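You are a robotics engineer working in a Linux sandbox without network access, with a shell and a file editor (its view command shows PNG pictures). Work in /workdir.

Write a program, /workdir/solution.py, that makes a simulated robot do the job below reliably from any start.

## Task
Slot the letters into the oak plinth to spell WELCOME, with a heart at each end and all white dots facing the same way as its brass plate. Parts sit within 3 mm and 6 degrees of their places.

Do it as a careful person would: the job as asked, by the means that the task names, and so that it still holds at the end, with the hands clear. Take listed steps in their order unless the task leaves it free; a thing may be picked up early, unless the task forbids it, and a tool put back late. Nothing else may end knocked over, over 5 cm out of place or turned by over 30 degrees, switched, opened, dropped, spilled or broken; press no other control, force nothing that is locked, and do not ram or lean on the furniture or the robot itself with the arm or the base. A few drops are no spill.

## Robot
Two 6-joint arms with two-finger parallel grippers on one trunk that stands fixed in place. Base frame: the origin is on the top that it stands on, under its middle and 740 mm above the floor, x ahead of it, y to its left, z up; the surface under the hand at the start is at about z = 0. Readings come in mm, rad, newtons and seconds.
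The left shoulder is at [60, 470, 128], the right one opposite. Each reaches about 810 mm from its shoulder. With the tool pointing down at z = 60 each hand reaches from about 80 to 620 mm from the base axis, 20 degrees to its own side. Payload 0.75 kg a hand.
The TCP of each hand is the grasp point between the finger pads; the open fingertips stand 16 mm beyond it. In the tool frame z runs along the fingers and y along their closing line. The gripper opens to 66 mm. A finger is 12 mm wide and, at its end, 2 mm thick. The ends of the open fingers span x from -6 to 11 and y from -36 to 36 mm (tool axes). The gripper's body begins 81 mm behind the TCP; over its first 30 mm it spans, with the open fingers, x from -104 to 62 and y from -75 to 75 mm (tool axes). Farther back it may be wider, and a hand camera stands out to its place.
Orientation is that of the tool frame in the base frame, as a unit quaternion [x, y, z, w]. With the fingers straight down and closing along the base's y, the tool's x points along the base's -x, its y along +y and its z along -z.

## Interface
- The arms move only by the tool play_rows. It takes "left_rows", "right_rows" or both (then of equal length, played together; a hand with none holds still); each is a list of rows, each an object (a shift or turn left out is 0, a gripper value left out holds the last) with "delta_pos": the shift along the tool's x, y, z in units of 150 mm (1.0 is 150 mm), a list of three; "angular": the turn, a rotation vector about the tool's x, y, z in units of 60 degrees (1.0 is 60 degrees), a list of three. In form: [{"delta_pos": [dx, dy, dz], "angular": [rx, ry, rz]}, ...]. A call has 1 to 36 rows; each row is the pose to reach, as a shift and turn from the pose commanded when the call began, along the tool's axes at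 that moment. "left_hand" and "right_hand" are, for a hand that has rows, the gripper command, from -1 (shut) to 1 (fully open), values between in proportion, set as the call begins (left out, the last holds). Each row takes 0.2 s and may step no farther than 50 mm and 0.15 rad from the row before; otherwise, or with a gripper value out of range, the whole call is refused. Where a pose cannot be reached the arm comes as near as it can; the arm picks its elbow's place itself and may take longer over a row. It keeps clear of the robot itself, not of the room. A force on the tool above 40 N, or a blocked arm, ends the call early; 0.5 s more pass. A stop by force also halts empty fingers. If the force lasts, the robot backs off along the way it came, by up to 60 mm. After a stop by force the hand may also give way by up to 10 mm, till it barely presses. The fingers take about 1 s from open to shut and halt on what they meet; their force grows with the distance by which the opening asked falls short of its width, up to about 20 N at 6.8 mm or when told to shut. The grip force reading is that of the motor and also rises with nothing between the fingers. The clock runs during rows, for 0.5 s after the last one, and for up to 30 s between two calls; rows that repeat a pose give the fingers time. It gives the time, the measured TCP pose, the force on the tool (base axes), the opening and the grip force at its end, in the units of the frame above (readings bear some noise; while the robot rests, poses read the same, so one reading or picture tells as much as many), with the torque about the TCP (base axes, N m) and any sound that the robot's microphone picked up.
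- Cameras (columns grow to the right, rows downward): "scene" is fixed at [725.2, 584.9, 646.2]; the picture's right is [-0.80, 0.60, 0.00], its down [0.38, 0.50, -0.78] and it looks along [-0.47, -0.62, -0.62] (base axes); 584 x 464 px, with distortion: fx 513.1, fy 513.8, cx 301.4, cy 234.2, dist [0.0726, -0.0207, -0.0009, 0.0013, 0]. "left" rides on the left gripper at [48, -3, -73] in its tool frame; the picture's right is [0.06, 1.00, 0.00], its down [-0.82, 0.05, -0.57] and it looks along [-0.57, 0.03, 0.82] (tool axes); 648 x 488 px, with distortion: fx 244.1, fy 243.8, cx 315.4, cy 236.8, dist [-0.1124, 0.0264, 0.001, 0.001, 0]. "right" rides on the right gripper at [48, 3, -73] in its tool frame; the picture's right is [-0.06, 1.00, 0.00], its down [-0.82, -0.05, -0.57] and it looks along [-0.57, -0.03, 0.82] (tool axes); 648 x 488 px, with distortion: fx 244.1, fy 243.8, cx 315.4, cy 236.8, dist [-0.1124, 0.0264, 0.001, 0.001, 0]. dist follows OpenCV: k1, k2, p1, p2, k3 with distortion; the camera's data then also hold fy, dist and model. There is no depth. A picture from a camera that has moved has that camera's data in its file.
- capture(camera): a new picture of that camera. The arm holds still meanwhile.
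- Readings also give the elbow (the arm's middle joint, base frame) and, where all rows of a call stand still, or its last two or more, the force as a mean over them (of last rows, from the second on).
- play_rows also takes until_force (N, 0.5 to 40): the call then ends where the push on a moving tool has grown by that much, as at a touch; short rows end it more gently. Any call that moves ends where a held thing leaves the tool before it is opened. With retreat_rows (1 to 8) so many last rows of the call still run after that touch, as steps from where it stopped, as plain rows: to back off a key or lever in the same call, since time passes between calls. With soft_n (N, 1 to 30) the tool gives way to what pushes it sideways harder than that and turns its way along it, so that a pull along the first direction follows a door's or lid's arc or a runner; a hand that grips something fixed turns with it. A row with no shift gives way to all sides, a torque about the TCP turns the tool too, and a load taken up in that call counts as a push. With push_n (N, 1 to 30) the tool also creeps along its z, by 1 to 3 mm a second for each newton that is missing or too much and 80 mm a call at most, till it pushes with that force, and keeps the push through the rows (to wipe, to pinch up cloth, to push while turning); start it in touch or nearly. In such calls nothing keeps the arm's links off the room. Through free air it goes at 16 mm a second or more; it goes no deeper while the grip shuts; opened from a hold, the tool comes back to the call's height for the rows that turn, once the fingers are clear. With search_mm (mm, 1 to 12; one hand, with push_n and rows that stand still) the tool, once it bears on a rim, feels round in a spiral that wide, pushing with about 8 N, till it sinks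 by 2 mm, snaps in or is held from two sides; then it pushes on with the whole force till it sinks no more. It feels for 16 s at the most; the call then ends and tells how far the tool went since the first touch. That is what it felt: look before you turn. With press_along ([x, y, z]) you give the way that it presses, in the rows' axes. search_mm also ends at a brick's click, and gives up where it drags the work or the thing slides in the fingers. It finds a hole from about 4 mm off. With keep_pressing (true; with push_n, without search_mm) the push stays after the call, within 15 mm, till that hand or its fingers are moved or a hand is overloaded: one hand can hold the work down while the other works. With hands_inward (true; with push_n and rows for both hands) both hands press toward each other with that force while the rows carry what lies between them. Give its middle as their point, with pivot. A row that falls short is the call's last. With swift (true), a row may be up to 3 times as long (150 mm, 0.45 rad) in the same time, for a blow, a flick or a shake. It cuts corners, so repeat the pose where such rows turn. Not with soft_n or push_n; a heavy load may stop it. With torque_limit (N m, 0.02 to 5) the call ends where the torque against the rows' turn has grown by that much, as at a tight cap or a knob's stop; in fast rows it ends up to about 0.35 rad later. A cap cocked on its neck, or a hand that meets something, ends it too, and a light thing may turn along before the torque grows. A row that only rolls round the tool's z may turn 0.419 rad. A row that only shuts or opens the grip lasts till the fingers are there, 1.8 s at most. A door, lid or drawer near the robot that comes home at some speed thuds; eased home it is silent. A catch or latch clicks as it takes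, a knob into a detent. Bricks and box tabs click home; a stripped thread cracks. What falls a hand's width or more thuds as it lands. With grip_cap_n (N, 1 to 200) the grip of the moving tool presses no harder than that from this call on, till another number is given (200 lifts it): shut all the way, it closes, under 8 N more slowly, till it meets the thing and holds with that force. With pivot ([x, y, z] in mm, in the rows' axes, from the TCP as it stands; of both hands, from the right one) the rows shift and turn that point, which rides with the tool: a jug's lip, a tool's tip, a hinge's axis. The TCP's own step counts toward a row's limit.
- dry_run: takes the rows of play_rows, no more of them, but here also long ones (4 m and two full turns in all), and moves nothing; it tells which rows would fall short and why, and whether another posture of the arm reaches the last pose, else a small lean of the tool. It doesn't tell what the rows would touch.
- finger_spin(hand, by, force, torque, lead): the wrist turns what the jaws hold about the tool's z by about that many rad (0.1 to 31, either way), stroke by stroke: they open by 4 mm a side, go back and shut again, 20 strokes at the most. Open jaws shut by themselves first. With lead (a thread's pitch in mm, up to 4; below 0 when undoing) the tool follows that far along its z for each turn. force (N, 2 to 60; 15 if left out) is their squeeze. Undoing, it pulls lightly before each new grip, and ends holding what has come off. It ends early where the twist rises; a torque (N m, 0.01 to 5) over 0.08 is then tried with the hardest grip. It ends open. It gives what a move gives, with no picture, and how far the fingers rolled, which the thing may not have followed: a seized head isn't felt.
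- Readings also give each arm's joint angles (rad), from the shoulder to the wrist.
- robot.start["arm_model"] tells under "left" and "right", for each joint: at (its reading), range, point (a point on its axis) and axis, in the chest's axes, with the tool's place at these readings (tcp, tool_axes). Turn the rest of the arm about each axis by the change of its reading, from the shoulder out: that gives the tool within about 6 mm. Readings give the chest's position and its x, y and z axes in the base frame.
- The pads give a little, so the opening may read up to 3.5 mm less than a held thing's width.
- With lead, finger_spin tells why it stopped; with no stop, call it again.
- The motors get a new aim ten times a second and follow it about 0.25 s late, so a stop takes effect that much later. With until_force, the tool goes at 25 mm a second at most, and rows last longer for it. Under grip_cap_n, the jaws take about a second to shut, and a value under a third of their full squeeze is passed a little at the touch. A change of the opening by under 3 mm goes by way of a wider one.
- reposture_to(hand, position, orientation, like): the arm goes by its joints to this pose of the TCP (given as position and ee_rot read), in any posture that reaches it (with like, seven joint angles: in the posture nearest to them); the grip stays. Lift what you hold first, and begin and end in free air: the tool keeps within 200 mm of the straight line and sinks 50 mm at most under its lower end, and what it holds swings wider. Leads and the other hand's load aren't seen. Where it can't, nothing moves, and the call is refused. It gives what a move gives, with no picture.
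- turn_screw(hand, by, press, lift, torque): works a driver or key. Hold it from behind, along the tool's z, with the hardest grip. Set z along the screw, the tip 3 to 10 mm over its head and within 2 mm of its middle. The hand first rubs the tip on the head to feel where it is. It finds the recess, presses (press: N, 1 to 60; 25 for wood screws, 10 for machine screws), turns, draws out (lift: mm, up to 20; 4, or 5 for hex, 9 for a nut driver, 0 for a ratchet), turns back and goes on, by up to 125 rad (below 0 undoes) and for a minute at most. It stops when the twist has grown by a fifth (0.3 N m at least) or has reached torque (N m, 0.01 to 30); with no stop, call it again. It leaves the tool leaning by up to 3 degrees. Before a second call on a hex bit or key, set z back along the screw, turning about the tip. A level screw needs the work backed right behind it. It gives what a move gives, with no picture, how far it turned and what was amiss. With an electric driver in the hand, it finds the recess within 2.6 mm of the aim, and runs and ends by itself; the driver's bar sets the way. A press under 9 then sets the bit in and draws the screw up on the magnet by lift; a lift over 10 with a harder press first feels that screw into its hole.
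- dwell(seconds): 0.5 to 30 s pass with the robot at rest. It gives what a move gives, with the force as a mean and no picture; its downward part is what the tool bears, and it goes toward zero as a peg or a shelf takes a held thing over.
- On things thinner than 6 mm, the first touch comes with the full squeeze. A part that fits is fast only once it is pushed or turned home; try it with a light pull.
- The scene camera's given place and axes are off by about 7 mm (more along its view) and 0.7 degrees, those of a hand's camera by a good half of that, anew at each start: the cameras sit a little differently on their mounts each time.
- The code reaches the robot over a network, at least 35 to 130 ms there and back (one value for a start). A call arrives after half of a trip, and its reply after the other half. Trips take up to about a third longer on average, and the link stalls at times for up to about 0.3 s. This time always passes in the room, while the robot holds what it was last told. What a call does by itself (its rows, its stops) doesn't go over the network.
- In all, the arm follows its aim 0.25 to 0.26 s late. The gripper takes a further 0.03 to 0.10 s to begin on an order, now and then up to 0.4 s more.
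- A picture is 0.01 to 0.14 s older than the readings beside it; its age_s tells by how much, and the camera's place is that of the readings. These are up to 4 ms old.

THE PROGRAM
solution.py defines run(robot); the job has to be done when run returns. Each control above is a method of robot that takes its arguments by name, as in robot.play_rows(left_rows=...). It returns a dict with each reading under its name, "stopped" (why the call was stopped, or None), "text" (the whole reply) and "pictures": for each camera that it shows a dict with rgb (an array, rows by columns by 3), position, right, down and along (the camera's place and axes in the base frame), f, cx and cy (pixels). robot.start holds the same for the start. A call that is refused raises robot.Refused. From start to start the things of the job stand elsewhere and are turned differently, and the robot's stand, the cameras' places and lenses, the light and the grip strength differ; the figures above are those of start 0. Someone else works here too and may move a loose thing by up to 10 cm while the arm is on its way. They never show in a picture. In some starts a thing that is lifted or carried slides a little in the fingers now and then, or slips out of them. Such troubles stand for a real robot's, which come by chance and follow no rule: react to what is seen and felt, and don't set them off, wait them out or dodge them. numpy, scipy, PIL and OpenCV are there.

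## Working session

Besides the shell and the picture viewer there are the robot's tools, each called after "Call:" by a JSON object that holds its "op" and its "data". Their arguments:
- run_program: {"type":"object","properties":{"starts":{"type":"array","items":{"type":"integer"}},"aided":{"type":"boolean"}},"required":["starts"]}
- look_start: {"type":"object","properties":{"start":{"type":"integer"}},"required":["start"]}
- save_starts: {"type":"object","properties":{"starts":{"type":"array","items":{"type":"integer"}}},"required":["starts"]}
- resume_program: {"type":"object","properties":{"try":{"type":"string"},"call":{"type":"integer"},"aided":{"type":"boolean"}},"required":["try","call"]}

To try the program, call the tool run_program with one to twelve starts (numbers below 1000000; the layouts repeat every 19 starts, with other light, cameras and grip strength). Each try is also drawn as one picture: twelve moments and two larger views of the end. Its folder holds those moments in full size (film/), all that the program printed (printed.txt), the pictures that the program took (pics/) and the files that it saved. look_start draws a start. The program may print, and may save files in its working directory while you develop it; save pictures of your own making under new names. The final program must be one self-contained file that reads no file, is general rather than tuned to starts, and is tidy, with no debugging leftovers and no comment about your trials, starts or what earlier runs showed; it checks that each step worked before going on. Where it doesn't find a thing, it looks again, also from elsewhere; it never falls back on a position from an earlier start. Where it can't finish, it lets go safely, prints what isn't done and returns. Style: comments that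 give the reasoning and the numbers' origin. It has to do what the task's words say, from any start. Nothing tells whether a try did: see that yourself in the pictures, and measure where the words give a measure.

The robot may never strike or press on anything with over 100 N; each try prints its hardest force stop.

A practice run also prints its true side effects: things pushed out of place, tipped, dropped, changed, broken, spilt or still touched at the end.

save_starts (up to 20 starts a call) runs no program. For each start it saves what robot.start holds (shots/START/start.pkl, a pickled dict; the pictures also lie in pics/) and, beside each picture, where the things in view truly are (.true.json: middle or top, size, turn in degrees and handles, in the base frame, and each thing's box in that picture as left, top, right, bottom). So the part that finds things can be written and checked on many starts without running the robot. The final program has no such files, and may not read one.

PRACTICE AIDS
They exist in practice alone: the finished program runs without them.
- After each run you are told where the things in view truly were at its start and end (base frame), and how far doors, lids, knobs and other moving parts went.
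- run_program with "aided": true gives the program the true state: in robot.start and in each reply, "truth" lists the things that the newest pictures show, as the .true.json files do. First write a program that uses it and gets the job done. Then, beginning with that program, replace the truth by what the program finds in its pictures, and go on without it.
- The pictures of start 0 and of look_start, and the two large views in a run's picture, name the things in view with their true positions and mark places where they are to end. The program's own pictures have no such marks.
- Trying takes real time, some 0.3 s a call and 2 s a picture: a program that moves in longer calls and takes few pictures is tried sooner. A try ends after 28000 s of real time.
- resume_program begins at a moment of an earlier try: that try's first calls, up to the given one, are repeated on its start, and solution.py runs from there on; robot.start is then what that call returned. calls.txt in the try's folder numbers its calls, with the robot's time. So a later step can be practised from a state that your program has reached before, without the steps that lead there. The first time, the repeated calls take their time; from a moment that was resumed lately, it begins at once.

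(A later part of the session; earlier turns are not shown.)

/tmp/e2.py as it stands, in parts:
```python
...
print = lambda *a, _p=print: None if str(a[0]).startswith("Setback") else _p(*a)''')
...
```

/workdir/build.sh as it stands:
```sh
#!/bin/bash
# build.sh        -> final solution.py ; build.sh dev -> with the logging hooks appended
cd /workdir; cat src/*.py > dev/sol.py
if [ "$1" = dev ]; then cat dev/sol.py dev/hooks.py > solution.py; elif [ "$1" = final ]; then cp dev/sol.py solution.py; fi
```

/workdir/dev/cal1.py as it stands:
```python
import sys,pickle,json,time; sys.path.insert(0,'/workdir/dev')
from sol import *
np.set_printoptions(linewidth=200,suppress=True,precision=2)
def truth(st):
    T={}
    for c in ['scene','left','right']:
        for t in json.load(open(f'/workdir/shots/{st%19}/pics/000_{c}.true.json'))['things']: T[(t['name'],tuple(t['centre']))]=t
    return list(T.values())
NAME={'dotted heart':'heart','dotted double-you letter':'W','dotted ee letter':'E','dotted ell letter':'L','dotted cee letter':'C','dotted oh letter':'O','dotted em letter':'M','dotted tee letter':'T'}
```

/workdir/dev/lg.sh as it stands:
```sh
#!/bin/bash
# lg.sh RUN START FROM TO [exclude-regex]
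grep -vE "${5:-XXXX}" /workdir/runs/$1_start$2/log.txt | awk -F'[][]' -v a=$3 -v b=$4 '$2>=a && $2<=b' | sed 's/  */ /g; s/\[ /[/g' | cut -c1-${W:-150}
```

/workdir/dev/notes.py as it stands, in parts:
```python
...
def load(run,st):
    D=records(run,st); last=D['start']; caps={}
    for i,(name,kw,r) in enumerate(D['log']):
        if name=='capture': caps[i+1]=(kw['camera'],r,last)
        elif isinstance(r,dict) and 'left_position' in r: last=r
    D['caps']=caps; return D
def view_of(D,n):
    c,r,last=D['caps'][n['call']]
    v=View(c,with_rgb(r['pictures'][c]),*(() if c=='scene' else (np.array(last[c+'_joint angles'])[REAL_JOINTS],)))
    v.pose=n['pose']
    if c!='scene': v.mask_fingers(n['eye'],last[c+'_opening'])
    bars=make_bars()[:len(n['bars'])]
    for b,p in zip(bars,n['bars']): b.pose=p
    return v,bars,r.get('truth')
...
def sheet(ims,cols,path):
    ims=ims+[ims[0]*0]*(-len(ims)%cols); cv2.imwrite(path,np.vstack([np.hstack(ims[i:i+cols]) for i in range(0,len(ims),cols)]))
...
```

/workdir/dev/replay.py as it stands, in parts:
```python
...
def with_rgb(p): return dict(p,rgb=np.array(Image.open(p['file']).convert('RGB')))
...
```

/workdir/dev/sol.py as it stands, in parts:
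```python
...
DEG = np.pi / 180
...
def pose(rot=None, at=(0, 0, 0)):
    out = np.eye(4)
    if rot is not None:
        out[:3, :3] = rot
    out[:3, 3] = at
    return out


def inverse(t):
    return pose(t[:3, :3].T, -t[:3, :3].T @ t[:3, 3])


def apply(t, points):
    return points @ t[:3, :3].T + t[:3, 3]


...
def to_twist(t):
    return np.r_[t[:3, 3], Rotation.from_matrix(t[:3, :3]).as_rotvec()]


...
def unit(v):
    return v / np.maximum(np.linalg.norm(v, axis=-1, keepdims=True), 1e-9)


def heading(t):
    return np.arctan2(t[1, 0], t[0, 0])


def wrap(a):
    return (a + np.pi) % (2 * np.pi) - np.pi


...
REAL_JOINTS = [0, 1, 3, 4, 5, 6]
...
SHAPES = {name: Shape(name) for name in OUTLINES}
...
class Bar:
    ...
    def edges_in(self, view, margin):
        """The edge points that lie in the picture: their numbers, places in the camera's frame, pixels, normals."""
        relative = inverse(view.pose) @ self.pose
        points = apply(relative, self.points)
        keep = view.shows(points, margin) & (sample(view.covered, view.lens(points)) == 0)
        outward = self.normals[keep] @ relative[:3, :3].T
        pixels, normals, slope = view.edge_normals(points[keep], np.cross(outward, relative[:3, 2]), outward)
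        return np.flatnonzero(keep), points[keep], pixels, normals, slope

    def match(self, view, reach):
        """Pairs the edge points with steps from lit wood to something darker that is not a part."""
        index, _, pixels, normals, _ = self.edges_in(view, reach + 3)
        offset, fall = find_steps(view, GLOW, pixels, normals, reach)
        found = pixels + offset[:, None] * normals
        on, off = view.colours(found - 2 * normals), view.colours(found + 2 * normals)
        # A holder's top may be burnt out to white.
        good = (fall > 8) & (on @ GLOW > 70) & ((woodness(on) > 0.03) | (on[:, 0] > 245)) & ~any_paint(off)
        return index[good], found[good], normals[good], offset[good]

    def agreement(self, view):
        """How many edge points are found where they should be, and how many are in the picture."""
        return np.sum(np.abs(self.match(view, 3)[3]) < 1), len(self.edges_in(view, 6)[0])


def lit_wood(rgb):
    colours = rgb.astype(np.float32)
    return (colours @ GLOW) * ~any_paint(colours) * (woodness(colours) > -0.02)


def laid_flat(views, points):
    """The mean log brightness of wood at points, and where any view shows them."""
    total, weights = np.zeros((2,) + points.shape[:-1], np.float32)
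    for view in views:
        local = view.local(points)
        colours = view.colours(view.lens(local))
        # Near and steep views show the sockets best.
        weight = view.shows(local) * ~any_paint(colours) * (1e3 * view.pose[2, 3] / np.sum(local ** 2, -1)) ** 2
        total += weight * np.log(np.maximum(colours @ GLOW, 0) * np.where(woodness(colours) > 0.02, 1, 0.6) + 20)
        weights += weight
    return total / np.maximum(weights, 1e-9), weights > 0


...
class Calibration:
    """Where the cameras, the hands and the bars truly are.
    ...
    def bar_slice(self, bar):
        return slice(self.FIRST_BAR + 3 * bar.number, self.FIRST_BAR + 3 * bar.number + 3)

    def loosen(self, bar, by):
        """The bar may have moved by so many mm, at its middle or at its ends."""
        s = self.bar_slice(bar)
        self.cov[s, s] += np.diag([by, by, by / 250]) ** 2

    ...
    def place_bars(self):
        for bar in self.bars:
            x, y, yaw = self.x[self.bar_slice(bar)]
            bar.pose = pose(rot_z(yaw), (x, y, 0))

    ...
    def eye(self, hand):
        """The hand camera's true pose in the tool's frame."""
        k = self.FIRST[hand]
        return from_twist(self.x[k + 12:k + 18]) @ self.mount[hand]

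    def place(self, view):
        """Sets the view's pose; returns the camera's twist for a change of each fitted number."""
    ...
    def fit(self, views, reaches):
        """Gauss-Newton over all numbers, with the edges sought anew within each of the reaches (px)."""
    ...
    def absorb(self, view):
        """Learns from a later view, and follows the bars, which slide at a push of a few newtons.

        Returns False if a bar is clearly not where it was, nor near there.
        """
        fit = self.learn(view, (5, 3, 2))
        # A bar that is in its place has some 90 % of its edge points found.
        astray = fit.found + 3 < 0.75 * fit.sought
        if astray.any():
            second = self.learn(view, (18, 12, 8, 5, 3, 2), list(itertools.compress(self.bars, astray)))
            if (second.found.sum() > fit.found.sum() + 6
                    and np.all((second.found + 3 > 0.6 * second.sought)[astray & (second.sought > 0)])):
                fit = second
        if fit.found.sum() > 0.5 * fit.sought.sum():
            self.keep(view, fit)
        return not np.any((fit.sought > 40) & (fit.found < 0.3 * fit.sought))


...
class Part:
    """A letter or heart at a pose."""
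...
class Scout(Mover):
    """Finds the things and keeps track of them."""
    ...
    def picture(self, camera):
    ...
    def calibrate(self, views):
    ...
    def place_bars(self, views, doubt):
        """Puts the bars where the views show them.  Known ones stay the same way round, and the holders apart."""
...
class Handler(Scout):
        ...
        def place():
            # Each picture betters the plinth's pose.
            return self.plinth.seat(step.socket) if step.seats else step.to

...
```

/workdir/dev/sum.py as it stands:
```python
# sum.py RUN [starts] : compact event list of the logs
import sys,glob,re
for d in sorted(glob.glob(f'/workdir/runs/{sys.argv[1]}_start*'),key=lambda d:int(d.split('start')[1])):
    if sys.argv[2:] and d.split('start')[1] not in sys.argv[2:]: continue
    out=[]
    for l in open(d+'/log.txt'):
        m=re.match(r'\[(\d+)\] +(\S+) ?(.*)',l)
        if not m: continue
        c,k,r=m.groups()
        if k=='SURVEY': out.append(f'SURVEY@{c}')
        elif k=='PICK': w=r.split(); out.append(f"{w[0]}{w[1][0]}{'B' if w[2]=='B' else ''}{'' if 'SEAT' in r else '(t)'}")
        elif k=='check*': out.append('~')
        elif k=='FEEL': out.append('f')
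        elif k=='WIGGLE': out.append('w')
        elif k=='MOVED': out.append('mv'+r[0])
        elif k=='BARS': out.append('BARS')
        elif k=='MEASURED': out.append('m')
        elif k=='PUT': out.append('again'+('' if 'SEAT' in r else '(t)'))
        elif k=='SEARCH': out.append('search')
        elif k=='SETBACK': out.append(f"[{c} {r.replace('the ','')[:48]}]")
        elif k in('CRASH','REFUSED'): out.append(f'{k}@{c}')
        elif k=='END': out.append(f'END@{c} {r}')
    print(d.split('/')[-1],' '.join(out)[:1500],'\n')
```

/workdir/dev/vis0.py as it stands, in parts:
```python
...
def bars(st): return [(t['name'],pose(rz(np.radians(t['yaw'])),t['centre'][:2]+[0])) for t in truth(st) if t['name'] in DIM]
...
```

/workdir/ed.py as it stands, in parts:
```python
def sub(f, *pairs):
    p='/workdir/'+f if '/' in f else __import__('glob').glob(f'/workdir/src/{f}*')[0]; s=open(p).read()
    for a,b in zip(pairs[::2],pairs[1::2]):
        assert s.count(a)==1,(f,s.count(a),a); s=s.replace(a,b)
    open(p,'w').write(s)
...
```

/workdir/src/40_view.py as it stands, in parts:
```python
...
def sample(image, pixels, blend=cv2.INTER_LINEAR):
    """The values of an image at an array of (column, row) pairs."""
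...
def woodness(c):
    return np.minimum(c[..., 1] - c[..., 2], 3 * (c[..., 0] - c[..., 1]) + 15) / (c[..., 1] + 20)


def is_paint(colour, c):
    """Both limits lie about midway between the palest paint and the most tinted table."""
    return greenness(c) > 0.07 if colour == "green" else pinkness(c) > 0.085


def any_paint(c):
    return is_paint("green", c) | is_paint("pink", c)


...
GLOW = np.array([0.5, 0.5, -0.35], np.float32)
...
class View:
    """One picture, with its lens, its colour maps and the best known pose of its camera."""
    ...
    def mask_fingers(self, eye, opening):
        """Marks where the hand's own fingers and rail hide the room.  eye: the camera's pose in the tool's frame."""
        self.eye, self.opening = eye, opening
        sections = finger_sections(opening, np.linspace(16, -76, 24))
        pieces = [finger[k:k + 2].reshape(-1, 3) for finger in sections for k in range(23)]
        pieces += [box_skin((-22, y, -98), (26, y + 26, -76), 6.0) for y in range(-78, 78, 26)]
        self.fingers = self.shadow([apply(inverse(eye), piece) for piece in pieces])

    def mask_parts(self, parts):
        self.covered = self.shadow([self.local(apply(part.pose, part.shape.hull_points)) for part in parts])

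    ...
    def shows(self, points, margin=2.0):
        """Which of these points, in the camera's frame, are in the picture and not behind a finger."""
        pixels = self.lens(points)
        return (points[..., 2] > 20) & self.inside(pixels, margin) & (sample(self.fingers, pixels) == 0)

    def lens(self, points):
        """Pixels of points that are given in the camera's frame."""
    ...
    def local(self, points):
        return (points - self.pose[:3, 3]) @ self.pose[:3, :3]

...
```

```bash
cd /workdir; ls; ls dev; for f in dev/notes.py dev/t7.py dev/vw.py dev/ag.py dev/smoke.py; do echo "### $f"; cat $f; done; python dev/sum.py 018 11
```

```text
build.sh
dev
ed.py
mont.py
pics
runs
shots
solution.py
src
start0
v
__pycache__
ag.py
aims.py
band.py
bun0.pkl
bun12.pkl
bun6.pkl
bundle0.py
cal1.py
cover.py
dots.py
fb.py
fc.py
fing.py
fit0.pkl
fit12.pkl
fit6.pkl
fp.py
fric.py
hooks.py
kerr.py
kin.py
layouts.py
lg.sh
mv.py
notes.py
pr.py
pr2.py
pr3.py
probe.py
rect.py
replay.py
shapefit.py
smoke.py
sol.py
sum.py
t1.py
t2.py
t3.py
t4.py
t5.py
t6.py
t7.py
t8.py
th.py
tips.py
tp.py
tpall.sh
trace.py
vis0.py
vw.py
x1.py
x2.py
### dev/notes.py
from replay import *
def load(run,st):
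    D=records(run,st); last=D['start']; caps={}
    for i,(name,kw,r) in enumerate(D['log']):
        if name=='capture': caps[i+1]=(kw['camera'],r,last)
        elif isinstance(r,dict) and 'left_position' in r: last=r
    D['caps']=caps; return D
def view_of(D,n):
    c,r,last=D['caps'][n['call']]
    v=View(c,with_rgb(r['pictures'][c]),*(() if c=='scene' else (np.array(last[c+'_joint angles'])[REAL_JOINTS],)))
    v.pose=n['pose']
    if c!='scene': v.mask_fingers(n['eye'],last[c+'_opening'])
    bars=make_bars()[:len(n['bars'])]
    for b,p in zip(bars,n['bars']): b.pose=p
    return v,bars,r.get('truth')
def overlay(v,bars,items,eye=None,size=400,half=None):
    """items: (shape,at,colour)"""
    px=v.project(apply(items[0][1],items[0][0].hull_points)); c=((px.max(0)+px.min(0))/2); h=half or (px.max(0)-px.min(0)).max()*.62+4
    s=size/2/h; M=np.array([[s,0,size/2-s*c[0]],[0,s,size/2-s*c[1]]]); im=cv2.warpAffine(v.rgb[...,::-1].copy(),M,(size,size),flags=cv2.INTER_CUBIC)
    for S,at,col in items:
        idx,found,nor,off,rim,n=match_part(S,at,v,bars,3)
        for p,f,r in zip(v.project(apply(at,S.edge_at[idx])),found,rim):
            a=tuple((p*s+M[:,2]).round().astype(int)); b=tuple((f*s+M[:,2]).round().astype(int))
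            cv2.line(im,a,b,(0,255,255),1); cv2.circle(im,a,2 if r else 1,col,-1)
    return im
def sheet(ims,cols,path):
    ims=ims+[ims[0]*0]*(-len(ims)%cols); cv2.imwrite(path,np.vstack([np.hstack(ims[i:i+cols]) for i in range(0,len(ims),cols)]))
if __name__=='__main__':
    D=load(sys.argv[1],int(sys.argv[2])); ims=[]
    for n in D['notes']:
        if n['kind']=='look' and n['hold'] and n['call'] in map(int,sys.argv[3:]):
            v,bars,_=view_of(D,n); S=SHAPES[n['hold'][0]]; at=v.pose@inverse(n['eye'])@inverse(n['hold'][1])
            ims.append(overlay(v,bars,[(S,at,(0,0,255))],n['eye']))
    sheet(ims,3,'../v/hold.png')
### dev/t7.py
from notes import *
def state(D,call):
    n=[n for n in D['notes'] if n['call']<=call and n['kind']=='look'][-1]
    cal=Calibration(D['start']); cal.x=n['x'].copy(); cal.bars=make_bars(); cal.place_bars()
    parts=[Part(SHAPES[a],b) for a,b in n['parts']]
    return n,cal,parts
if __name__=='__main__':
    D=load('013',0); n,cal,parts=state(D,69)
    M=[p for p in parts if p.shape.name=='M'][0]; g=n['hold'][1]
    load_=apply(inverse(g),M.shape.edge_at[::3])
    P=Paths(cal,'right',cal.bars+[p for p in parts if p is not M],17,load_)
    for h in (0,14,22,30):
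        q=cal.joints('right',shifted(cal.bars[0].seat(6),UP*h)@g); path,st=P.ascent(q)
        print(h,q.round(2),strain(q),st,P.shaft_room(q,True),len(path))
### dev/vw.py
# vw.py run:start:call[:name] ... -> v/hold.png   (held part, or the named part nearest to the camera axis)
from notes import *
ims=[]; cache={}
for a in sys.argv[1:]:
    run,st,call,*name=a.split(':'); D=cache.setdefault((run,st),None) or load(run,int(st)); cache[(run,st)]=D
    n=[n for n in D['notes'] if n['kind']=='look' and n['call']<=int(call)][-1]; v,bars,_=view_of(D,n)
    if name and name[0]=='all': im=cv2.resize(v.rgb[...,::-1],(400,400),interpolation=cv2.INTER_AREA)
    else:
        c=[(SHAPES[p],at) for p,at in n['parts'] if p==(name[0] if name else n['hold'][0])]
        S,at=min(c,key=lambda c:np.linalg.norm(c[1][:3,3]-v.pose[:3,3]))
        im=overlay(v,bars,[(S,at,(0,0,255))])
    cv2.putText(im,a,(5,20),0,.6,(0,255,255),2); ims.append(im)
sheet(ims,min(4,len(ims)),'../v/hold.png')
### dev/ag.py
import sys,glob,re,numpy as np
for d in sorted(sum((glob.glob(f'/workdir/runs/{r}_start*') for r in sys.argv[1:]),[])):
    A=[]
    for l in open(d+'/log.txt'):
        m=re.match(r'\[(\d+)\] +look (\w+) (\[.*?\]) slack',l)
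        if m:
            for b,(f,s) in enumerate(eval(m[3])):
                if s>=20: A.append((f/s,int(m[1]),b,f,s))
    A.sort(); r=np.array([a[0] for a in A])
    if len(A): print(d[-12:],len(A),np.round(np.percentile(r,[2,10,50]),2),[a[1:] for a in A[:4]])
### dev/smoke.py
# smoke.py RUN START [N]: runs solution.py against the recorded replies (as long as the kinds of calls agree)
import sys,os,runpy
sys.path.insert(0,'/workdir/dev')
from replay import records,with_rgb
D=records(sys.argv[1],int(sys.argv[2])); N=int(sys.argv[3]) if sys.argv[3:] else 10**9
os.makedirs('/tmp/smoke',exist_ok=True); os.chdir('/tmp/smoke')
class End(BaseException): pass
class R:
    class Refused(Exception): pass
    start=D['start']; k=0; last=D['start']
    def __getattr__(s,name):
        def call(**kw):
            log=D['log']
            if name=='capture':
                while s.k<len(log) and log[s.k][0]!='capture': s.k+=1
            elif s.k<len(log) and log[s.k][0]=='capture': return s.last
            if s.k>=min(N,len(log)): raise End()
            n,a,r=log[s.k]; s.k+=1
            if name=='capture':
                if a!=kw: print('diverged at',s.k); raise End()
                return dict(r,pictures={c:with_rgb(p) for c,p in r['pictures'].items()})
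            if isinstance(r,str): raise s.Refused(r)
            s.last=r; return r
        return call
try: runpy.run_path('/workdir/solution.py')['run'](R())
except End: print('end of replay')
018_start11 SURVEY@49 M->6rB(t) [142 M has slid in fingers] m again(t) ~ M->6l O->5r w f [207 O has slid in fingers] m again(t) O->5r ~ ~ O->5r ~ [267 O has slid in fingers] m again(t) O->5r E->7l ~ heart->8l heart->0r ~ mv2 w f [373 plinth or a holder is no longer where it was] BARS mv0 mv0 m again [387 heart has slid in fingers] m again [398 heart has slid in fingers] m again(t) C->4rB(t) C->4r L->3r ~ w f E->2r W->1r heart->0r ~ mv0 mv0 M->6r(t) [561 place is out of reach] m again(t) M->6l ~ O->5r [609 O doesn't look as expected] search mv0 mv0 C->4r mv0 mv0 M->6r(t) [663 place is out of reach] m again(t) M->6l [695 M has slid in fingers] m again(t) M->6l [727 M has slid in fingers] m again(t) M->6l O->5r ~ w ~ C->4r mv0 mv0 M->6r(t) [876 something is in hand's way] O->5r [881 O doesn't look as expected] search mv0 mv0 C->4r w mv0 mv0 M->6r(t) [929 way down is not clear] O->5r ~ w f ~ C->4r w mv0 mv0 M->6r(t) ~ M->6l(t) [1794 M has slid in fingers] CRASH@1794 END@1794 real 2670 
```

```bash
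cd /workdir; dev/lg.sh 018 11 355 400 'glide'; echo ...; dev/lg.sh 018 11 525 562 glide; cat dev/replay.py
```

```text
[355] look right [(0, 0), (131, 131), (0, 0)] slack [-0. -0.2 0.1 0. -0. -0. ]
[355] locate heart [-0.1 -0.1 0.1 0.1 -0.1 -0.1] share 0.95 TRUTH d [-1.9 4.5 0.8] dyaw 10.3 tilt 89 (est 88.5)
[358] look right [(0, 0), (22, 22), (0, 0)] slack [0.1 -0.2 -0.2 0. -0. 0. ]
[358] note [-0.1 -0.1 -0.3 -0. -0.1 -0.3] share 0.93 TRUTH d [-1.8 4.4 0.8] dyaw -2.0 tilt 89 (est 88.5)
[359] held 17.0 21.9 off plan [-0.3 0. 0.5 0. 0.3 0. ]
[363] look right [(130, 130), (19, 20), (89, 116)] slack [-0.1 -0. 0.1 0. -0.1 0. ]
[363] note [1.2 -0.3 0.3 -0.2 -0.5 0. ] share 0.75 TRUTH d [-2.2 0.3 0.1] dyaw 0.0 tilt 3 (est 2.5)
[363] check* [5.8 -0.2 -0.6 -0.4 2.8 0.7] share 0.72/0.93 TRUTH d [-2.2 0.3 0.1] dyaw 0.0 tilt 3 (est 2.5)
[365] MOVED 2 [0. -13.3 3.4]
[365] look right [(93, 103), (47, 55), (57, 98)] slack [0.2 0.1 -0.4 -0. 0. 0. ]
[365] check [-0. 0. 0. -0. 0.2 0. ] share 0.64/0.75 TRUTH d [-1.8 0.8 -0.9] dyaw 0.1 tilt 6 (est 0.2)
[368] WIGGLE [1.6 -1.9 4.8] F [-3.6 -5.3 1.8]
[369] STOPPED stopped in row 1 (right hand): it sank and bears again, or is held from two sides; the commanded pose is now the measured one
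[370] FEEL ['he right tool went since the first touch: [-1.3, -3.5, -6.0]']
[373] look right [(1, 99), (30, 55), (0, 103)] slack [0. 0. 0. 0. 0. 0.]
[373] SETBACK the plinth or a holder is no longer where it was
[377] BARS [array([-0.3, -7.8, -2.5]), array([0.2, -1.6, -0. ]), array([0.3, 12.2, -3.4])]
[383] MOVED 0 [-0.4 7.7 0.6]
[383] look right [(21, 24), (126, 126), (127, 127)] slack [-0. 0.1 0.1 -0. 0. 0. ]
[383] MOVED 0 [0.2 -0.4 1.9]
[383] look left [(161, 162), (68, 68), (0, 0)] slack [0. -0. 0. 0. 0. 0.]
[383] note [-2.4 -0.1 0.1 0. 3.5 -0.4] share 0.79 TRUTH d [-1.2 2.8 0.3] dyaw -0.1 tilt 59 (est 58.5)
[383] MEASURED [13. -0.1 7.7 0.2 -19.1 -0.4] pad [-21.7 0.2 38.3]
[383] PUT again SEAT cost 3.2
[385] look right [(98, 98), (40, 40), (90, 117)] slack [0. -0.1 0. -0. -0. 0. ]
[385] check [1.5 -0.1 0.2 -0. -0.3 0.3] share 0.73/0.79 TRUTH d [-2.4 4.2 0.6] dyaw 0.3 tilt 1 (est 0.4)
[387] look right [(62, 76), (62, 64), (64, 71)] slack [-0.1 0.1 0. -0. -0. 0. ]
[387] SETBACK the heart has slid in the fingers
[387] check [2.4 -0. 0.4 0. -3.7 0. ] share 0.45/0.79 TRUTH d [-1.2 2.8 0.9] dyaw 0.3 tilt 1 (est 0.1)
[394] look right [(19, 19), (130, 130), (125, 125)] slack [-0. 0.1 0.1 -0. 0. 0. ]
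[394] look left [(160, 160), (66, 66), (0, 0)] slack [-0. -0.1 0. -0. 0. -0. ]
[394] note [-1.1 -0.1 0.3 -0. 1.8 -0.3] share 0.85 TRUTH d [-1.4 2.4 -0.4] dyaw 0.2 tilt 60 (est 59.1)
[394] MEASURED [-0.6 -0.1 -0.6 -0.1 0.7 -0.1] pad [-21.5 0.2 38.6]
[394] PUT again SEAT cost 3.3
[396] look right [(99, 102), (38, 38), (85, 115)] slack [-0.1 -0.1 0. -0. -0. -0. ]
[396] check [0.1 0. -0.3 0.1 -2.2 0. ] share 0.62/0.85 TRUTH d [-2. 3. 0.1] dyaw 0.4 tilt 1 (est 0.4)
[398] look right [(68, 83), (63, 64), (60, 85)] slack [-0.1 -0.2 -0. -0. -0. -0. ]
[398] SETBACK the heart has slid in the fingers
[398] check [1.2 -0. 0.1 -0. -1.9 0.2] share 0.42/0.85 TRUTH d [-1.2 3.2 0.2] dyaw 0.6 tilt 1 (est 0.2)
...
[526] look right [(6, 6), (27, 27), (76, 76)] slack [-0. 0.1 -0. -0. 0. -0. ]
[526] locate heart [-0.9 -0.4 0.1 -0. 0.1 -0. ] share 0.95 TRUTH d [-0.6 3.9 0.7] dyaw -0.3 tilt 0 (est 0.0)
[530] look right [(2, 2), (7, 7), (6, 6)] slack [-0. 0.1 -0.1 -0. -0. 0. ]
[530] note [0. 0.3 0.7 0. 0.4 -0.5] share 0.82 TRUTH d [-1.1 3.8 0.7] dyaw 0.6 tilt 0 (est 0.1)
[531] held 17.0 21.9 off plan [-0.8 0. -0.3 0. -0. 0. ]
[534] look right [(37, 37), (64, 64), (0, 0)] slack [-0.1 -0.2 0.3 0. 0. 0. ]
[534] note [-0.1 0.3 0.6 0.1 0.4 -0.4] share 0.85 TRUTH d [-1.8 3.3 1. ] dyaw 0.3 tilt 1 (est 0.7)
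[534] check* [-0.1 -0.1 -2.3 -0. 0.5 0.1] share 0.85/0.82 TRUTH d [-1.8 3.3 1. ] dyaw 0.3 tilt 1 (est 0.7)
[536] look right [(25, 26), (44, 44), (0, 0)] slack [-0. 0. -0.1 0. 0. -0. ]
[536] check [-0.2 -0.1 -0.3 -0.2 -0.2 -0.1] share 0.88/0.85 TRUTH d [-1.2 4.3 1.5] dyaw 0.2 tilt 0 (est 0.1)
[541] look right [(21, 21), (38, 38), (0, 0)] slack [-0.1 -0.2 -0.2 0. -0. 0. ]
[541] check [-0. -0.3 -0.6 -0.2 -1.2 0. ] share 0.91/0.85 TRUTH d [-1. 3.6 1.5] dyaw 0.2 tilt 0 (est 0.3)
[544] look right [(37, 38), (55, 56), (0, 0)] slack [-0.1 -0.2 0.1 0. 0. 0. ]
[544] locate heart [-0.2 0.2 0.2 -0.1 0. -0.8] share 0.95 TRUTH d [-1.9 3.2 0.5] dyaw -0.6 tilt 0 (est 0.1)
[547] look right [(35, 43), (120, 125), (0, 0)] slack [-0.1 0. -0. 0. -0. 0. ]
[547] locate heart [0.1 0.1 0.2 -0.4 0. 1.5] share 0.95 TRUTH d [-2.1 3.4 0.7] dyaw 0.9 tilt 0 (est 0.5)
[547] locate E [0.3 0.4 0.3 -0.2 -0.1 0.1] share 0.93 TRUTH d [-2.4 3.4 -0.1] dyaw -0.1 tilt 0 (est 0.4)
[547] locate L [-0.2 0.4 0.3 -0.3 0.3 -0.9] share 0.91 TRUTH d [-1.7 3. 0. ] dyaw 0.2 tilt 0 (est 0.6)
[549] MOVED 0 [0.1 -4.5 0. ]
[549] look right [(58, 66), (117, 118), (85, 87)] slack [0. -0.1 -0.1 0. 0. 0. ]
[549] locate C [-0.5 4.2 0.2 -0.4 0.1 0.7] share 0.90 TRUTH d [-1.4 3.9 -0.1] dyaw 0.4 tilt 0 (est 0.4)
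[549] locate O [-0.2 4.2 0.2 -0.4 0.1 -0.7] share 0.94 TRUTH d [-1.7 3.4 -0.1] dyaw -0.3 tilt 0 (est 0.4)
[549] locate M [-0.5 4.2 0.2 -0.2 -0. -0.3] share 0.92 TRUTH d [-1.6 3. 0.1] dyaw 0.1 tilt 0 (est 0.5)
[552] MOVED 0 [-0.6 4.4 0. ]
[552] look left [(68, 68), (0, 0), (0, 0)] slack [0. 0. 0. -0. 0. -0.]
[552] locate E [0.2 -0.5 0.4 0.1 -0.2 0. ] share 0.97 TRUTH d [-1.1 3.8 -0.1] dyaw 0.5 tilt 0 (est 0.2)
[552] locate heart [0.3 -0.4 0.2 0.2 -0.1 0.6] share 0.96 TRUTH d [-1.2 3. 0.6] dyaw 0.3 tilt 0 (est 0.1)
[553] PICK M->6 right A pad [15. 0. 61.] x [0.9 0. 0.5] lean 30>30 cost 12.6 [230. 0. 0.] yaw 0 up [0 0 100]
[557] look right [(94, 96), (0, 0), (87, 92)] slack [-0.3 0.6 0.6 -0.1 -0. -0. ]
[557] locate M [1.3 -4.6 0.2 0.1 0. 0.3] share 0.96 TRUTH d [-0.7 4.4 0.3] dyaw 0.5 tilt 0 (est 0.4)
[561] look right [(39, 44), (0, 0), (65, 65)] slack [-0.1 0.3 0.3 -0. 0. -0.1]
[561] note [-1.8 -0.7 1.2 -0.9 0.9 0.1] share 0.93 TRUTH d [0. 4.4 0.3] dyaw 0.5 tilt 1 (est 0.5)
[561] SETBACK the place is out of reach
from cal1 import *
import glob
from PIL import Image
def records(run,st):
    d=glob.glob(f'/workdir/runs/{run}_start{st}')[0]; D=pickle.load(open(d+'/rec.pkl','rb'))
    files=[f for f in sorted(glob.glob(d+'/pics/*.png'),key=lambda f:int(f.split('/')[-1].split('_')[0])) if not f.split('/')[-1].startswith('000_')]
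    k=0
    for name,kw,r in D['log']:
        if isinstance(r,dict):
            for c,p in r['pictures'].items():
                assert files[k].endswith(c+'.png'),(files[k],c); p['file']=files[k]; k+=1
    return D
def with_rgb(p): return dict(p,rgb=np.array(Image.open(p['file']).convert('RGB')))
def views(D):
    last=D['start']; V=[]
    for name,kw,r in D['log']:
        if name=='capture':
            c=kw['camera']; V.append(View(c,with_rgb(r['pictures'][c]),*(() if c=='scene' else (np.array(last[c+'_joint angles'])[REAL_JOINTS],last[c+'_opening']))))
        elif isinstance(r,dict) and 'left_position' in r: last=r
    return V
```

```bash
cd /workdir/dev; cat > vb.py <<'EOF'
# vb.py run:start:call ... -> v/hold.png : whole views with the bars' edge matches
from notes import *
ims=[]; cache={}
for a in sys.argv[1:]:
    run,st,call,*prev=a.split(':'); D=cache.setdefault((run,st),None) or load(run,int(st)); cache[(run,st)]=D
    N=[n for n in D['notes'] if n['kind']=='look' and n['call']<=int(call)]; n=N[-1]; v,bars,_=view_of(D,n)
    if prev:
        for b,p in zip(bars,N[-2]['bars']): b.pose=p
    v.mask_parts([Part(SHAPES[a_],b) for a_,b in n['parts']])
    im=v.rgb[...,::-1].copy()
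    for b in bars:
        idx,_,px,_,_=b.edges_in(v,6); i2,f,_,off=b.match(v,3); ok=set(i2[np.abs(off)<1])
        for i,p in zip(idx,px): cv2.circle(im,tuple(p.round().astype(int)),1,(0,255,0) if i in ok else (0,0,255),-1)
    cv2.putText(im,a,(5,20),0,.6,(0,255,255),2); ims.append(im)
sheet(ims,min(2,len(ims)),'../v/hold.png')
EOF
python vb.py 018:11:365:p 018:11:373 018:11:549:p 018:11:549
```

```text
(no output)
```

View /workdir/v/hold.png

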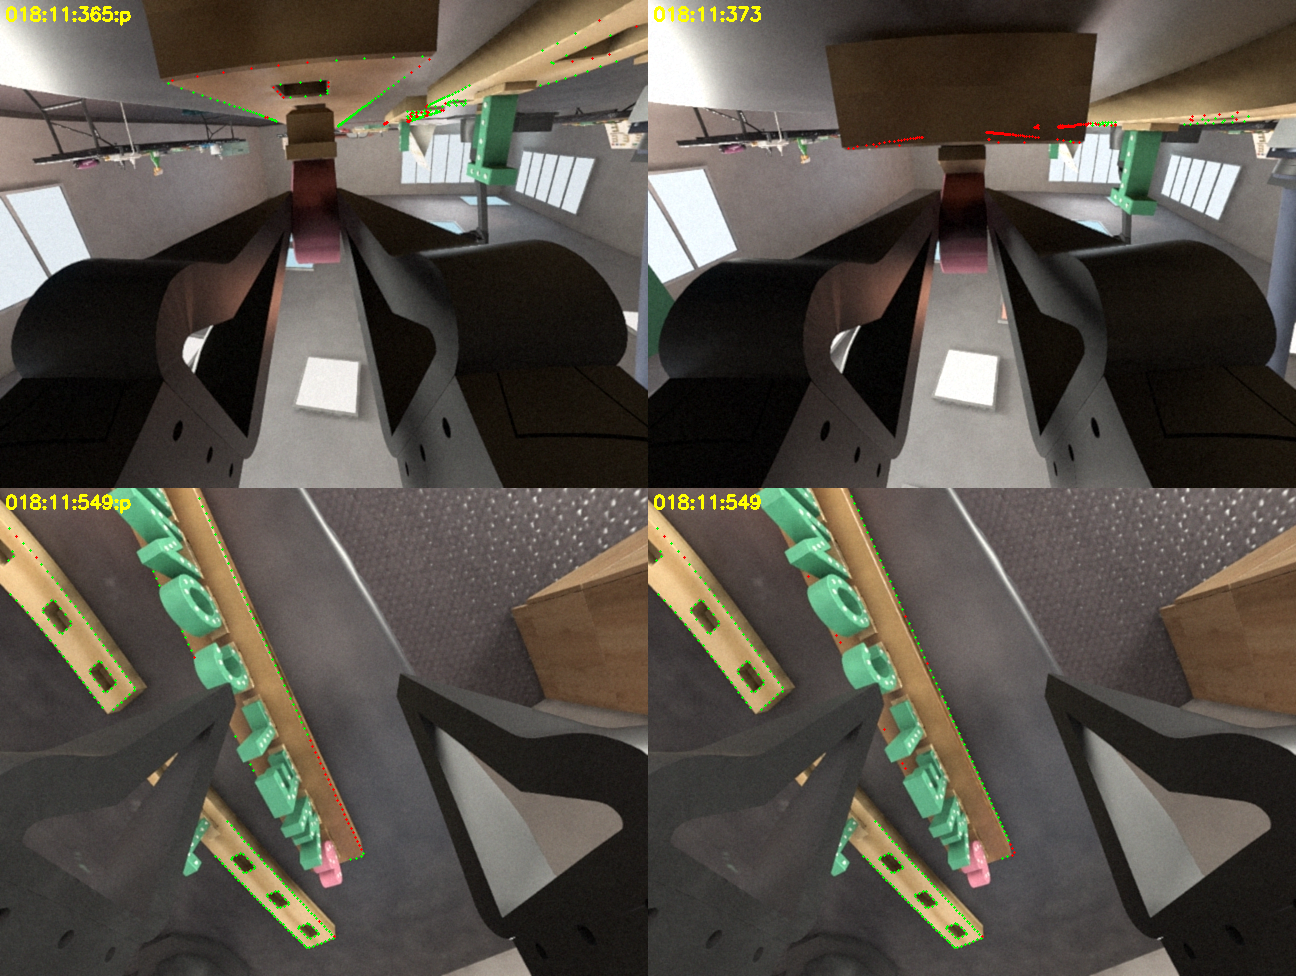

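```bash
cd /workdir/dev; cat cal1.py | head -20; cat > bt.py <<'EOF'
# bt.py RUN START... : replays the bar tracking on the recorded pictures; prints where it differs from the truth
from notes import *
class FakeRobot:
    Refused=Exception
    def __init__(s,start): s.start=start
def truth_bars(r):
    return [(t['name'],np.array(t['centre'][:2]),t['yaw']) for t in r.get('truth') or [] if 'dotted' not in t['name'] and t.get('size') and max(t['size'])>300]
def track(run,st,verbose=False):
    D=load(run,st); w=Scout(FakeRobot(D['start'])); cal=w.cal; calls=sorted(D['caps']); notes=[n for n in D['notes'] if n['kind']=='look']
    def view(c):
        cam,r,last=D['caps'][c]
        v=View(cam,with_rgb(r['pictures'][cam]),*(() if cam=='scene' else (np.array(last[cam+'_joint angles'])[REAL_JOINTS],)))
        if cam!='scene': v.mask_fingers(cal.eye(cam),last[cam+'_opening'])
        cal.place(v); return v
    w.calibrate([view(c) for c in calls[:21]])
    ref={}; out=[]; prev=calls[20]; errs=[]; ag=[]
    for c in calls[21:]:
        cam,r,last=D['caps'][c]
        for name,kw,_ in D['log'][prev:c]:
            g=kw.get('left_hand',kw.get('right_hand'))
            if g==-1: [cal.loosen(b,1.0) for b in cal.bars[1:]]
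            if name=='play_rows' and len(kw.get('left_rows',kw.get('right_rows')))>2 and g is None: cal.loosen(cal.bars[0],0.4)
        prev=c
        n=next((n for n in notes if n['call']>=c and n['hand']==cam),None)
        if cam=='scene' or n is None or n['call']>c+3: continue
        v=view(c); v.mask_parts([Part(SHAPES[a],b) for a,b in n['parts']]); old=[b.pose for b in cal.bars]
        ok=cal.absorb(v); A=[tuple(map(int,b.agreement(v))) for b in cal.bars]
        ag+=[(f/s,c,k,f,s) for k,(f,s) in enumerate(A) if s>=10]
        if not ok: out.append(f'LOST@{c}{A}')
        for a,b in zip(old,cal.bars):
            d=to_twist(inverse(a)@b.pose)[[0,1,5]]/[1,1,DEG]
            if np.abs(d*[1,1,4]).max()>1.5: out.append(f'mv{b.number}@{c}{d.round(1)}')
        for name,at,yaw in truth_bars(r):
            b=min(cal.bars,key=lambda b:np.linalg.norm(b.pose[:2,3]-at))
            if A[b.number][1]<10: continue
            e=np.r_[b.pose[:2,3]-at,wrap(2*(heading(b.pose)-yaw*DEG))/2/DEG*4]; errs.append((c,b.number,e))
    bad=[]
    for k in range(3):
        E=[(c,e) for c,b,e in errs if b==k]
        if E:
            m=np.median([e for c,e in E],0); bad+=[f'{k}@{c}{(e-m).round(1)}' for c,e in E if np.abs(e-m).max()>2.5]
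    ag.sort()
    print(run,st,'views',len(calls),'agree',np.round(np.percentile([a[0] for a in ag],[2,10,50]),2),[a[1:] for a in ag[:3]],'\n   ',' '.join(out)[:500],'\n    BAD',len(bad),' '.join(bad)[:400],flush=True)
if __name__=='__main__':
    for st in sys.argv[2:]: track(sys.argv[1],int(st))
EOF
cd ..; ./build.sh; cd dev; time python bt.py 018 11 55
```

```text
import sys,pickle,json,time; sys.path.insert(0,'/workdir/dev')
from sol import *
np.set_printoptions(linewidth=200,suppress=True,precision=2)
def truth(st):
    T={}
    for c in ['scene','left','right']:
        for t in json.load(open(f'/workdir/shots/{st%19}/pics/000_{c}.true.json'))['things']: T[(t['name'],tuple(t['centre']))]=t
    return list(T.values())
NAME={'dotted heart':'heart','dotted double-you letter':'W','dotted ee letter':'E','dotted ell letter':'L','dotted cee letter':'C','dotted oh letter':'O','dotted em letter':'M','dotted tee letter':'T'}
018 11 views 260 agree [0.74 0.9  1.  ] [(273, 0, 0, 34), (373, 0, 1, 98), (373, 2, 6, 97)] 
    LOST@373[(1, 98), (27, 55), (6, 97)] mv0@549[ 0.1 -4.3  0. ] mv0@552[-0.6  4.5  0. ] mv0@614[ 0.4 -9.8  0.2] mv0@618[-0.5  9.7 -0.1] mv0@862[ 0.6 -4.4  0. ] mv0@866[-0.6  4.5  0. ] mv0@886[ 0.5 -9.4  0.1] mv0@889[-0.9  9.6 -0.1] mv0@922[ 0.5 -4.4  0. ] mv0@925[-0.3  4.3  0. ] mv0@979[ 0.2 -4.4 -0. ] mv0@982[0.  4.6 0. ] 
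    BAD 6 0@549[ 4.3 -0.9  0.2] 0@614[ 9.6 -1.5  0.5] 0@862[ 4.9 -0.4  0.2] 0@886[ 9.9 -0.8  0.5] 0@922[ 4.9 -0.5  0.3] 0@979[ 4.9 -0.7  0.2]
018 55 views 125 agree [0.28 0.58 1.  ] [(395, 1, 24, 114), (397, 1, 19, 83), (379, 2, 17, 63)] 
    LOST@57[(197, 199), (50, 177), (0, 3)] LOST@379[(123, 124), (22, 22), (17, 63)] LOST@395[(69, 69), (24, 114), (0, 0)] LOST@397[(65, 65), (19, 83), (28, 28)] 
    BAD 0 
real	0m39.442s
user	0m41.293s
sys	0m0.828s
```

```bash
cd /workdir/dev; python vb.py 018:55:57 018:55:379 018:55:395 018:11:273
```

```text
(no output)
```

View /workdir/v/hold.png

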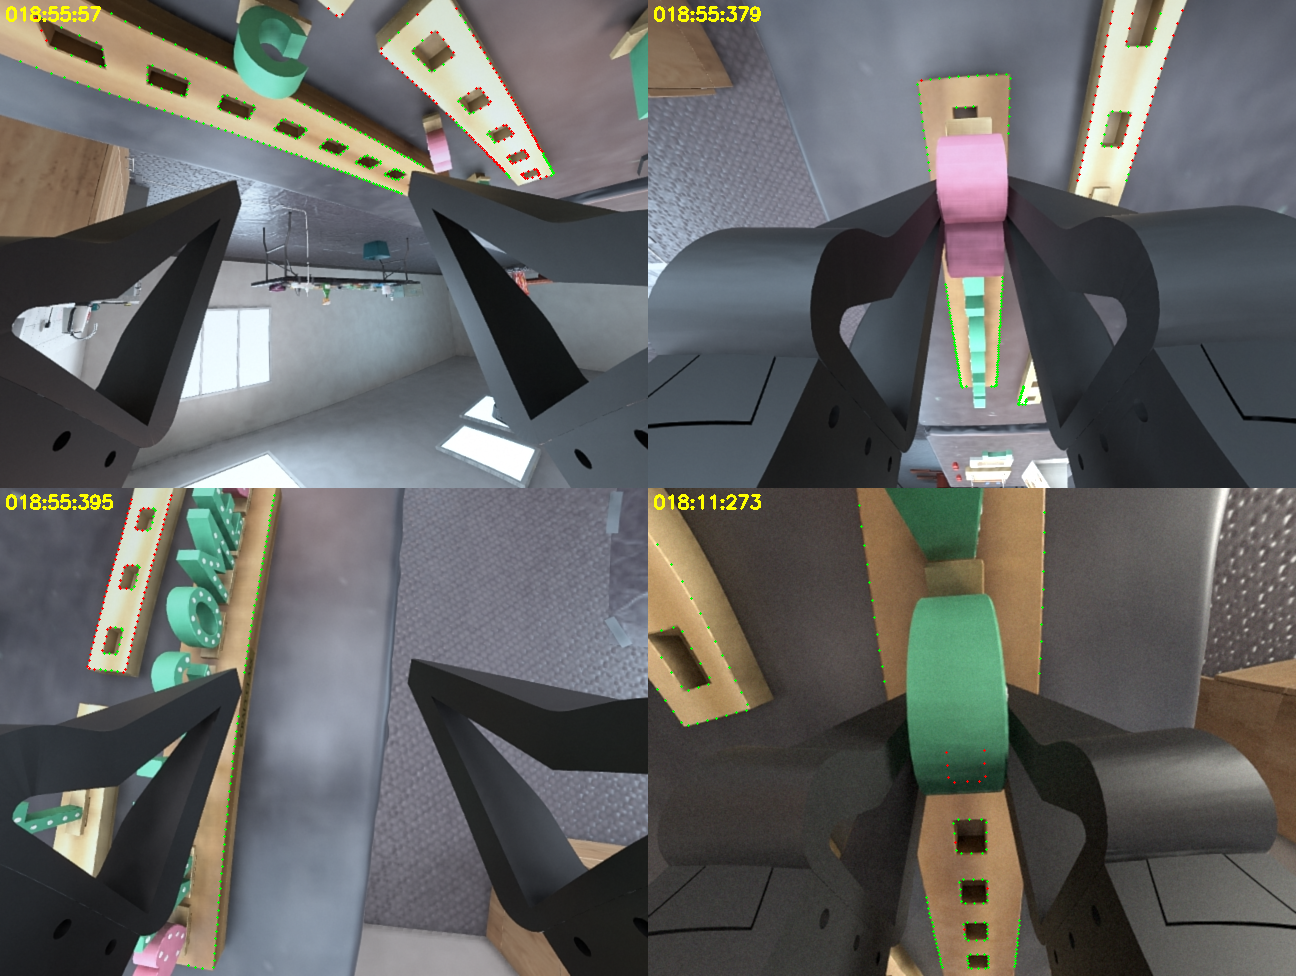

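```bash
cd /workdir/dev; python - <<'EOF'
from notes import *
D=load('018',55)
for c,pts in ((57,[(420,30),(470,70),(500,120)]),(379,[(480,60),(460,160)]),(395,[(135,60),(120,120)])):
    n=[n for n in D['notes'] if n['kind']=='look' and n['call']<=c][-1]; v,_,_=view_of(D,n)
    print([v.rgb[y,x] for x,y in pts], v.rgb.reshape(-1,3).max(0))
EOF
cat ../ed.py
```

```text
[array([218, 220, 194], dtype=uint8), array([222, 233, 226], dtype=uint8), array([225, 235, 235], dtype=uint8)] [255 255 255]
[array([230, 223, 192], dtype=uint8), array([241, 236, 199], dtype=uint8)] [255 255 255]
[array([216, 226, 212], dtype=uint8), array([219, 221, 193], dtype=uint8)] [255 252 252]
def sub(f, *pairs):
    p='/workdir/'+f if '/' in f else __import__('glob').glob(f'/workdir/src/{f}*')[0]; s=open(p).read()
    for a,b in zip(pairs[::2],pairs[1::2]):
        assert s.count(a)==1,(f,s.count(a),a); s=s.replace(a,b)
    open(p,'w').write(s)
def span(f,a,b,new):
    p=__import__('glob').glob(f'/workdir/src/{f}*')[0]; s=open(p).read()
    i=s.index(a); j=s.index(b,i) if b else len(s); open(p,'w').write(s[:i]+new+s[j:])
```

```bash
cd /workdir; python - <<'EOF'
from ed import *
sub('40', '''def is_paint(colour, c):''', '''def may_be_wood(c):
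    """Lit wood may be burnt out to a white of any tint."""
    return (woodness(c) > 0.02) | (c[..., :2].min(-1) > 195)


def is_paint(colour, c):''')
sub('50', '''        keep = view.shows(points, margin) & (sample(view.covered, view.lens(points)) == 0)
''', '''        # Seen at under 10 degrees, the top's edges run into one another.
        steep = -unit(points) @ relative[:3, 2] > np.sin(10 * DEG)
        keep = steep & view.shows(points, margin) & (sample(view.covered, view.lens(points)) == 0)
''', '''        # A holder's top may be burnt out to white.
        good = (fall > 8) & (on @ GLOW > 70) & ((woodness(on) > 0.03) | (on[:, 0] > 245)) & ~any_paint(off)
''', '''        good = (fall > 8) & (on @ GLOW > 70) & may_be_wood(on) & ~any_paint(off)
''', '''        """How many edge points are found where they should be, and how many are in the picture."""
        return np.sum(np.abs(self.match(view, 3)[3]) < 1), len(self.edges_in(view, 6)[0])
''', '''        """How many edge points are found where they should be, and how many are in the picture.

        Only edges whose side is hidden count: the foot of a lit side is easily taken for its top.
        """
        telling = np.sum(self.normals * (self.points - apply(inverse(self.pose), view.pose[:3, 3])), 1) > 0
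        index, _, _, offset = self.match(view, 3)
        return np.sum(telling[index] & (np.abs(offset) < 1)), np.sum(telling[self.edges_in(view, 6)[0]])
''', '''    return (colours @ GLOW) * ~any_paint(colours) * (woodness(colours) > -0.02)''',
'''    return (colours @ GLOW) * ~any_paint(colours) * (may_be_wood(colours) | (woodness(colours) > -0.02))''',
'''np.where(woodness(colours) > 0.02, 1, 0.6)''', '''np.where(may_be_wood(colours), 1, 0.6)''',
'''second.found.sum() > fit.found.sum() + 6''', '''second.found.sum() > fit.found.sum() + 4''',
'''(fit.sought > 40)''', '''(fit.sought > 25)''')
EOF
./build.sh; cd dev; (python bt.py 018 11 55 46 > /tmp/a.txt &  python bt.py 018 53 54 56 > /tmp/b.txt; wait); cat /tmp/a.txt /tmp/b.txt; cat fb.py
```

```text
018 11 views 260 agree [0.75 0.98 1.  ] [(273, 0, 0, 19), (614, 0, 3, 16), (886, 0, 4, 16)] 
     
    BAD 0 
018 55 views 125 agree [0.71 0.85 1.  ] [(116, 2, 29, 43), (375, 0, 7, 10), (170, 2, 22, 31)] 
     
    BAD 0 
018 46 views 121 agree [0.9 1.  1. ] [(143, 0, 9, 25), (156, 0, 24, 32), (127, 0, 14, 16)] 
     
    BAD 0 
018 53 views 105 agree [0.96 1.   1.  ] [(303, 0, 15, 18), (156, 0, 100, 109), (88, 2, 15, 16)] 
     
    BAD 0 
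018 54 views 85 agree [0.97 1.   1.  ] [(232, 0, 46, 49), (75, 0, 38, 40), (237, 1, 23, 24)] 
     
    BAD 0 
018 56 views 86 agree [0.97 1.   1.  ] [(168, 0, 3, 12), (256, 0, 3, 12), (86, 0, 35, 36)] 
     
    BAD 0 
from replay import *
def check(st,V):
    bars=make_bars(); t=time.time(); sp=find_bars(bars,V); tb=[t for t in truth(st) if 'dotted' not in t['name']]; out=[]
    for b,s,sc in zip(bars,sp,bars[0].score+bars[1].score):
        if s is None: out.append(f'none {sc:.2f}'); continue
        c=min([t for t in tb if ('oak' in t['name'])==(b.top==30)],key=lambda t:np.linalg.norm(s[:2]-t['centre'][:2]))
        out.append(f"{sc:.2f} d{np.round(s[:2]-c['centre'][:2])} {wrap(2*(s[2]-c['yaw']*DEG))/2/DEG:.0f}")
    print(st,' | '.join(out),round(time.time()-t,1))
for st in range(19):
    S=pickle.load(open(f'/workdir/shots/{st}/start.pkl','rb')); check(st,[View('scene',S['pictures']['scene'])])
for st in (19,21,22,23,24,25,26,29,30,33): check(st,views(records('010',st))[:1])
```

```bash
cd /workdir/dev; cat > bp.py <<'EOF'
# bp.py RUN START... : displaces a bar in the program's mind and sees what one picture makes of it
from bt import *
import copy, collections
R=collections.defaultdict(collections.Counter); rng=np.random.default_rng(0)
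_abs=Calibration.absorb
def absorb(cal,v):
    ok=_abs(cal,v)
    if rng.random()<0.5:
        A=[b.agreement(v)[1] for b in cal.bars]; k=0 if A[0]>8 and rng.random()<.7 else int(np.argmax(A))
        c=copy.deepcopy(cal); size=rng.choice([2,4,7,12,25,70]); a=rng.uniform(0,6.3); s=c.bar_slice(c.bars[k])
        d=np.r_[size*np.cos(a),size*np.sin(a),rng.normal()*size/400]; c.x[s]+=d; c.mean[s]+=d; c.place_bars(); c.loosen(c.bars[k],1.0)
        keep=v.slack,v.pose; v.slack=np.zeros(6); c.place(v); seen=c.bars[k].agreement(v)[1]
        ok2=_abs(c,v)
        idx=cal.bars[k].edges_in(v,6)[0]
        if len(idx) and A[k]>8:
            p=cal.bars[k].points[idx]; p=p[np.argsort(np.linalg.norm(apply(cal.bars[k].pose,p)-keep[1][:3,3],axis=1))[:10]]
            e=np.linalg.norm(v.local(apply(c.bars[k].pose,p))-(apply(cal.bars[k].pose,p)-keep[1][:3,3])@keep[1][:3,:3],axis=1).mean()
            R[size]['lost' if not ok2 else 'followed' if e<1.5 else 'silent%s'%('(few)' if seen<=25 else '')]+=1
        v.slack,v.pose=keep
    return ok
Calibration.absorb=absorb
for st in sys.argv[2:]: track(sys.argv[1],int(st))
for k in sorted(R): print(k,dict(R[k]))
EOF
(python bp.py 018 55 46 | tail -6 > /tmp/a.txt &  python bp.py 018 53 54 56 | tail -6 > /tmp/b.txt; wait); cat /tmp/a.txt /tmp/b.txt
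```

```text
2 {'followed': 17, 'silent': 1}
4 {'followed': 4, 'silent(few)': 1, 'silent': 3}
7 {'followed': 5, 'silent': 2}
12 {'followed': 13, 'silent': 1}
25 {'followed': 5, 'lost': 6, 'silent': 3, 'silent(few)': 3}
70 {'silent': 1, 'lost': 7, 'silent(few)': 4}
2 {'followed': 9, 'silent(few)': 1, 'silent': 2}
4 {'followed': 10, 'silent': 6, 'silent(few)': 1}
7 {'followed': 10, 'silent': 2}
12 {'followed': 9, 'silent': 3}
25 {'silent': 3, 'followed': 8, 'silent(few)': 2, 'lost': 3}
70 {'silent(few)': 2, 'silent': 1, 'lost': 15}
```

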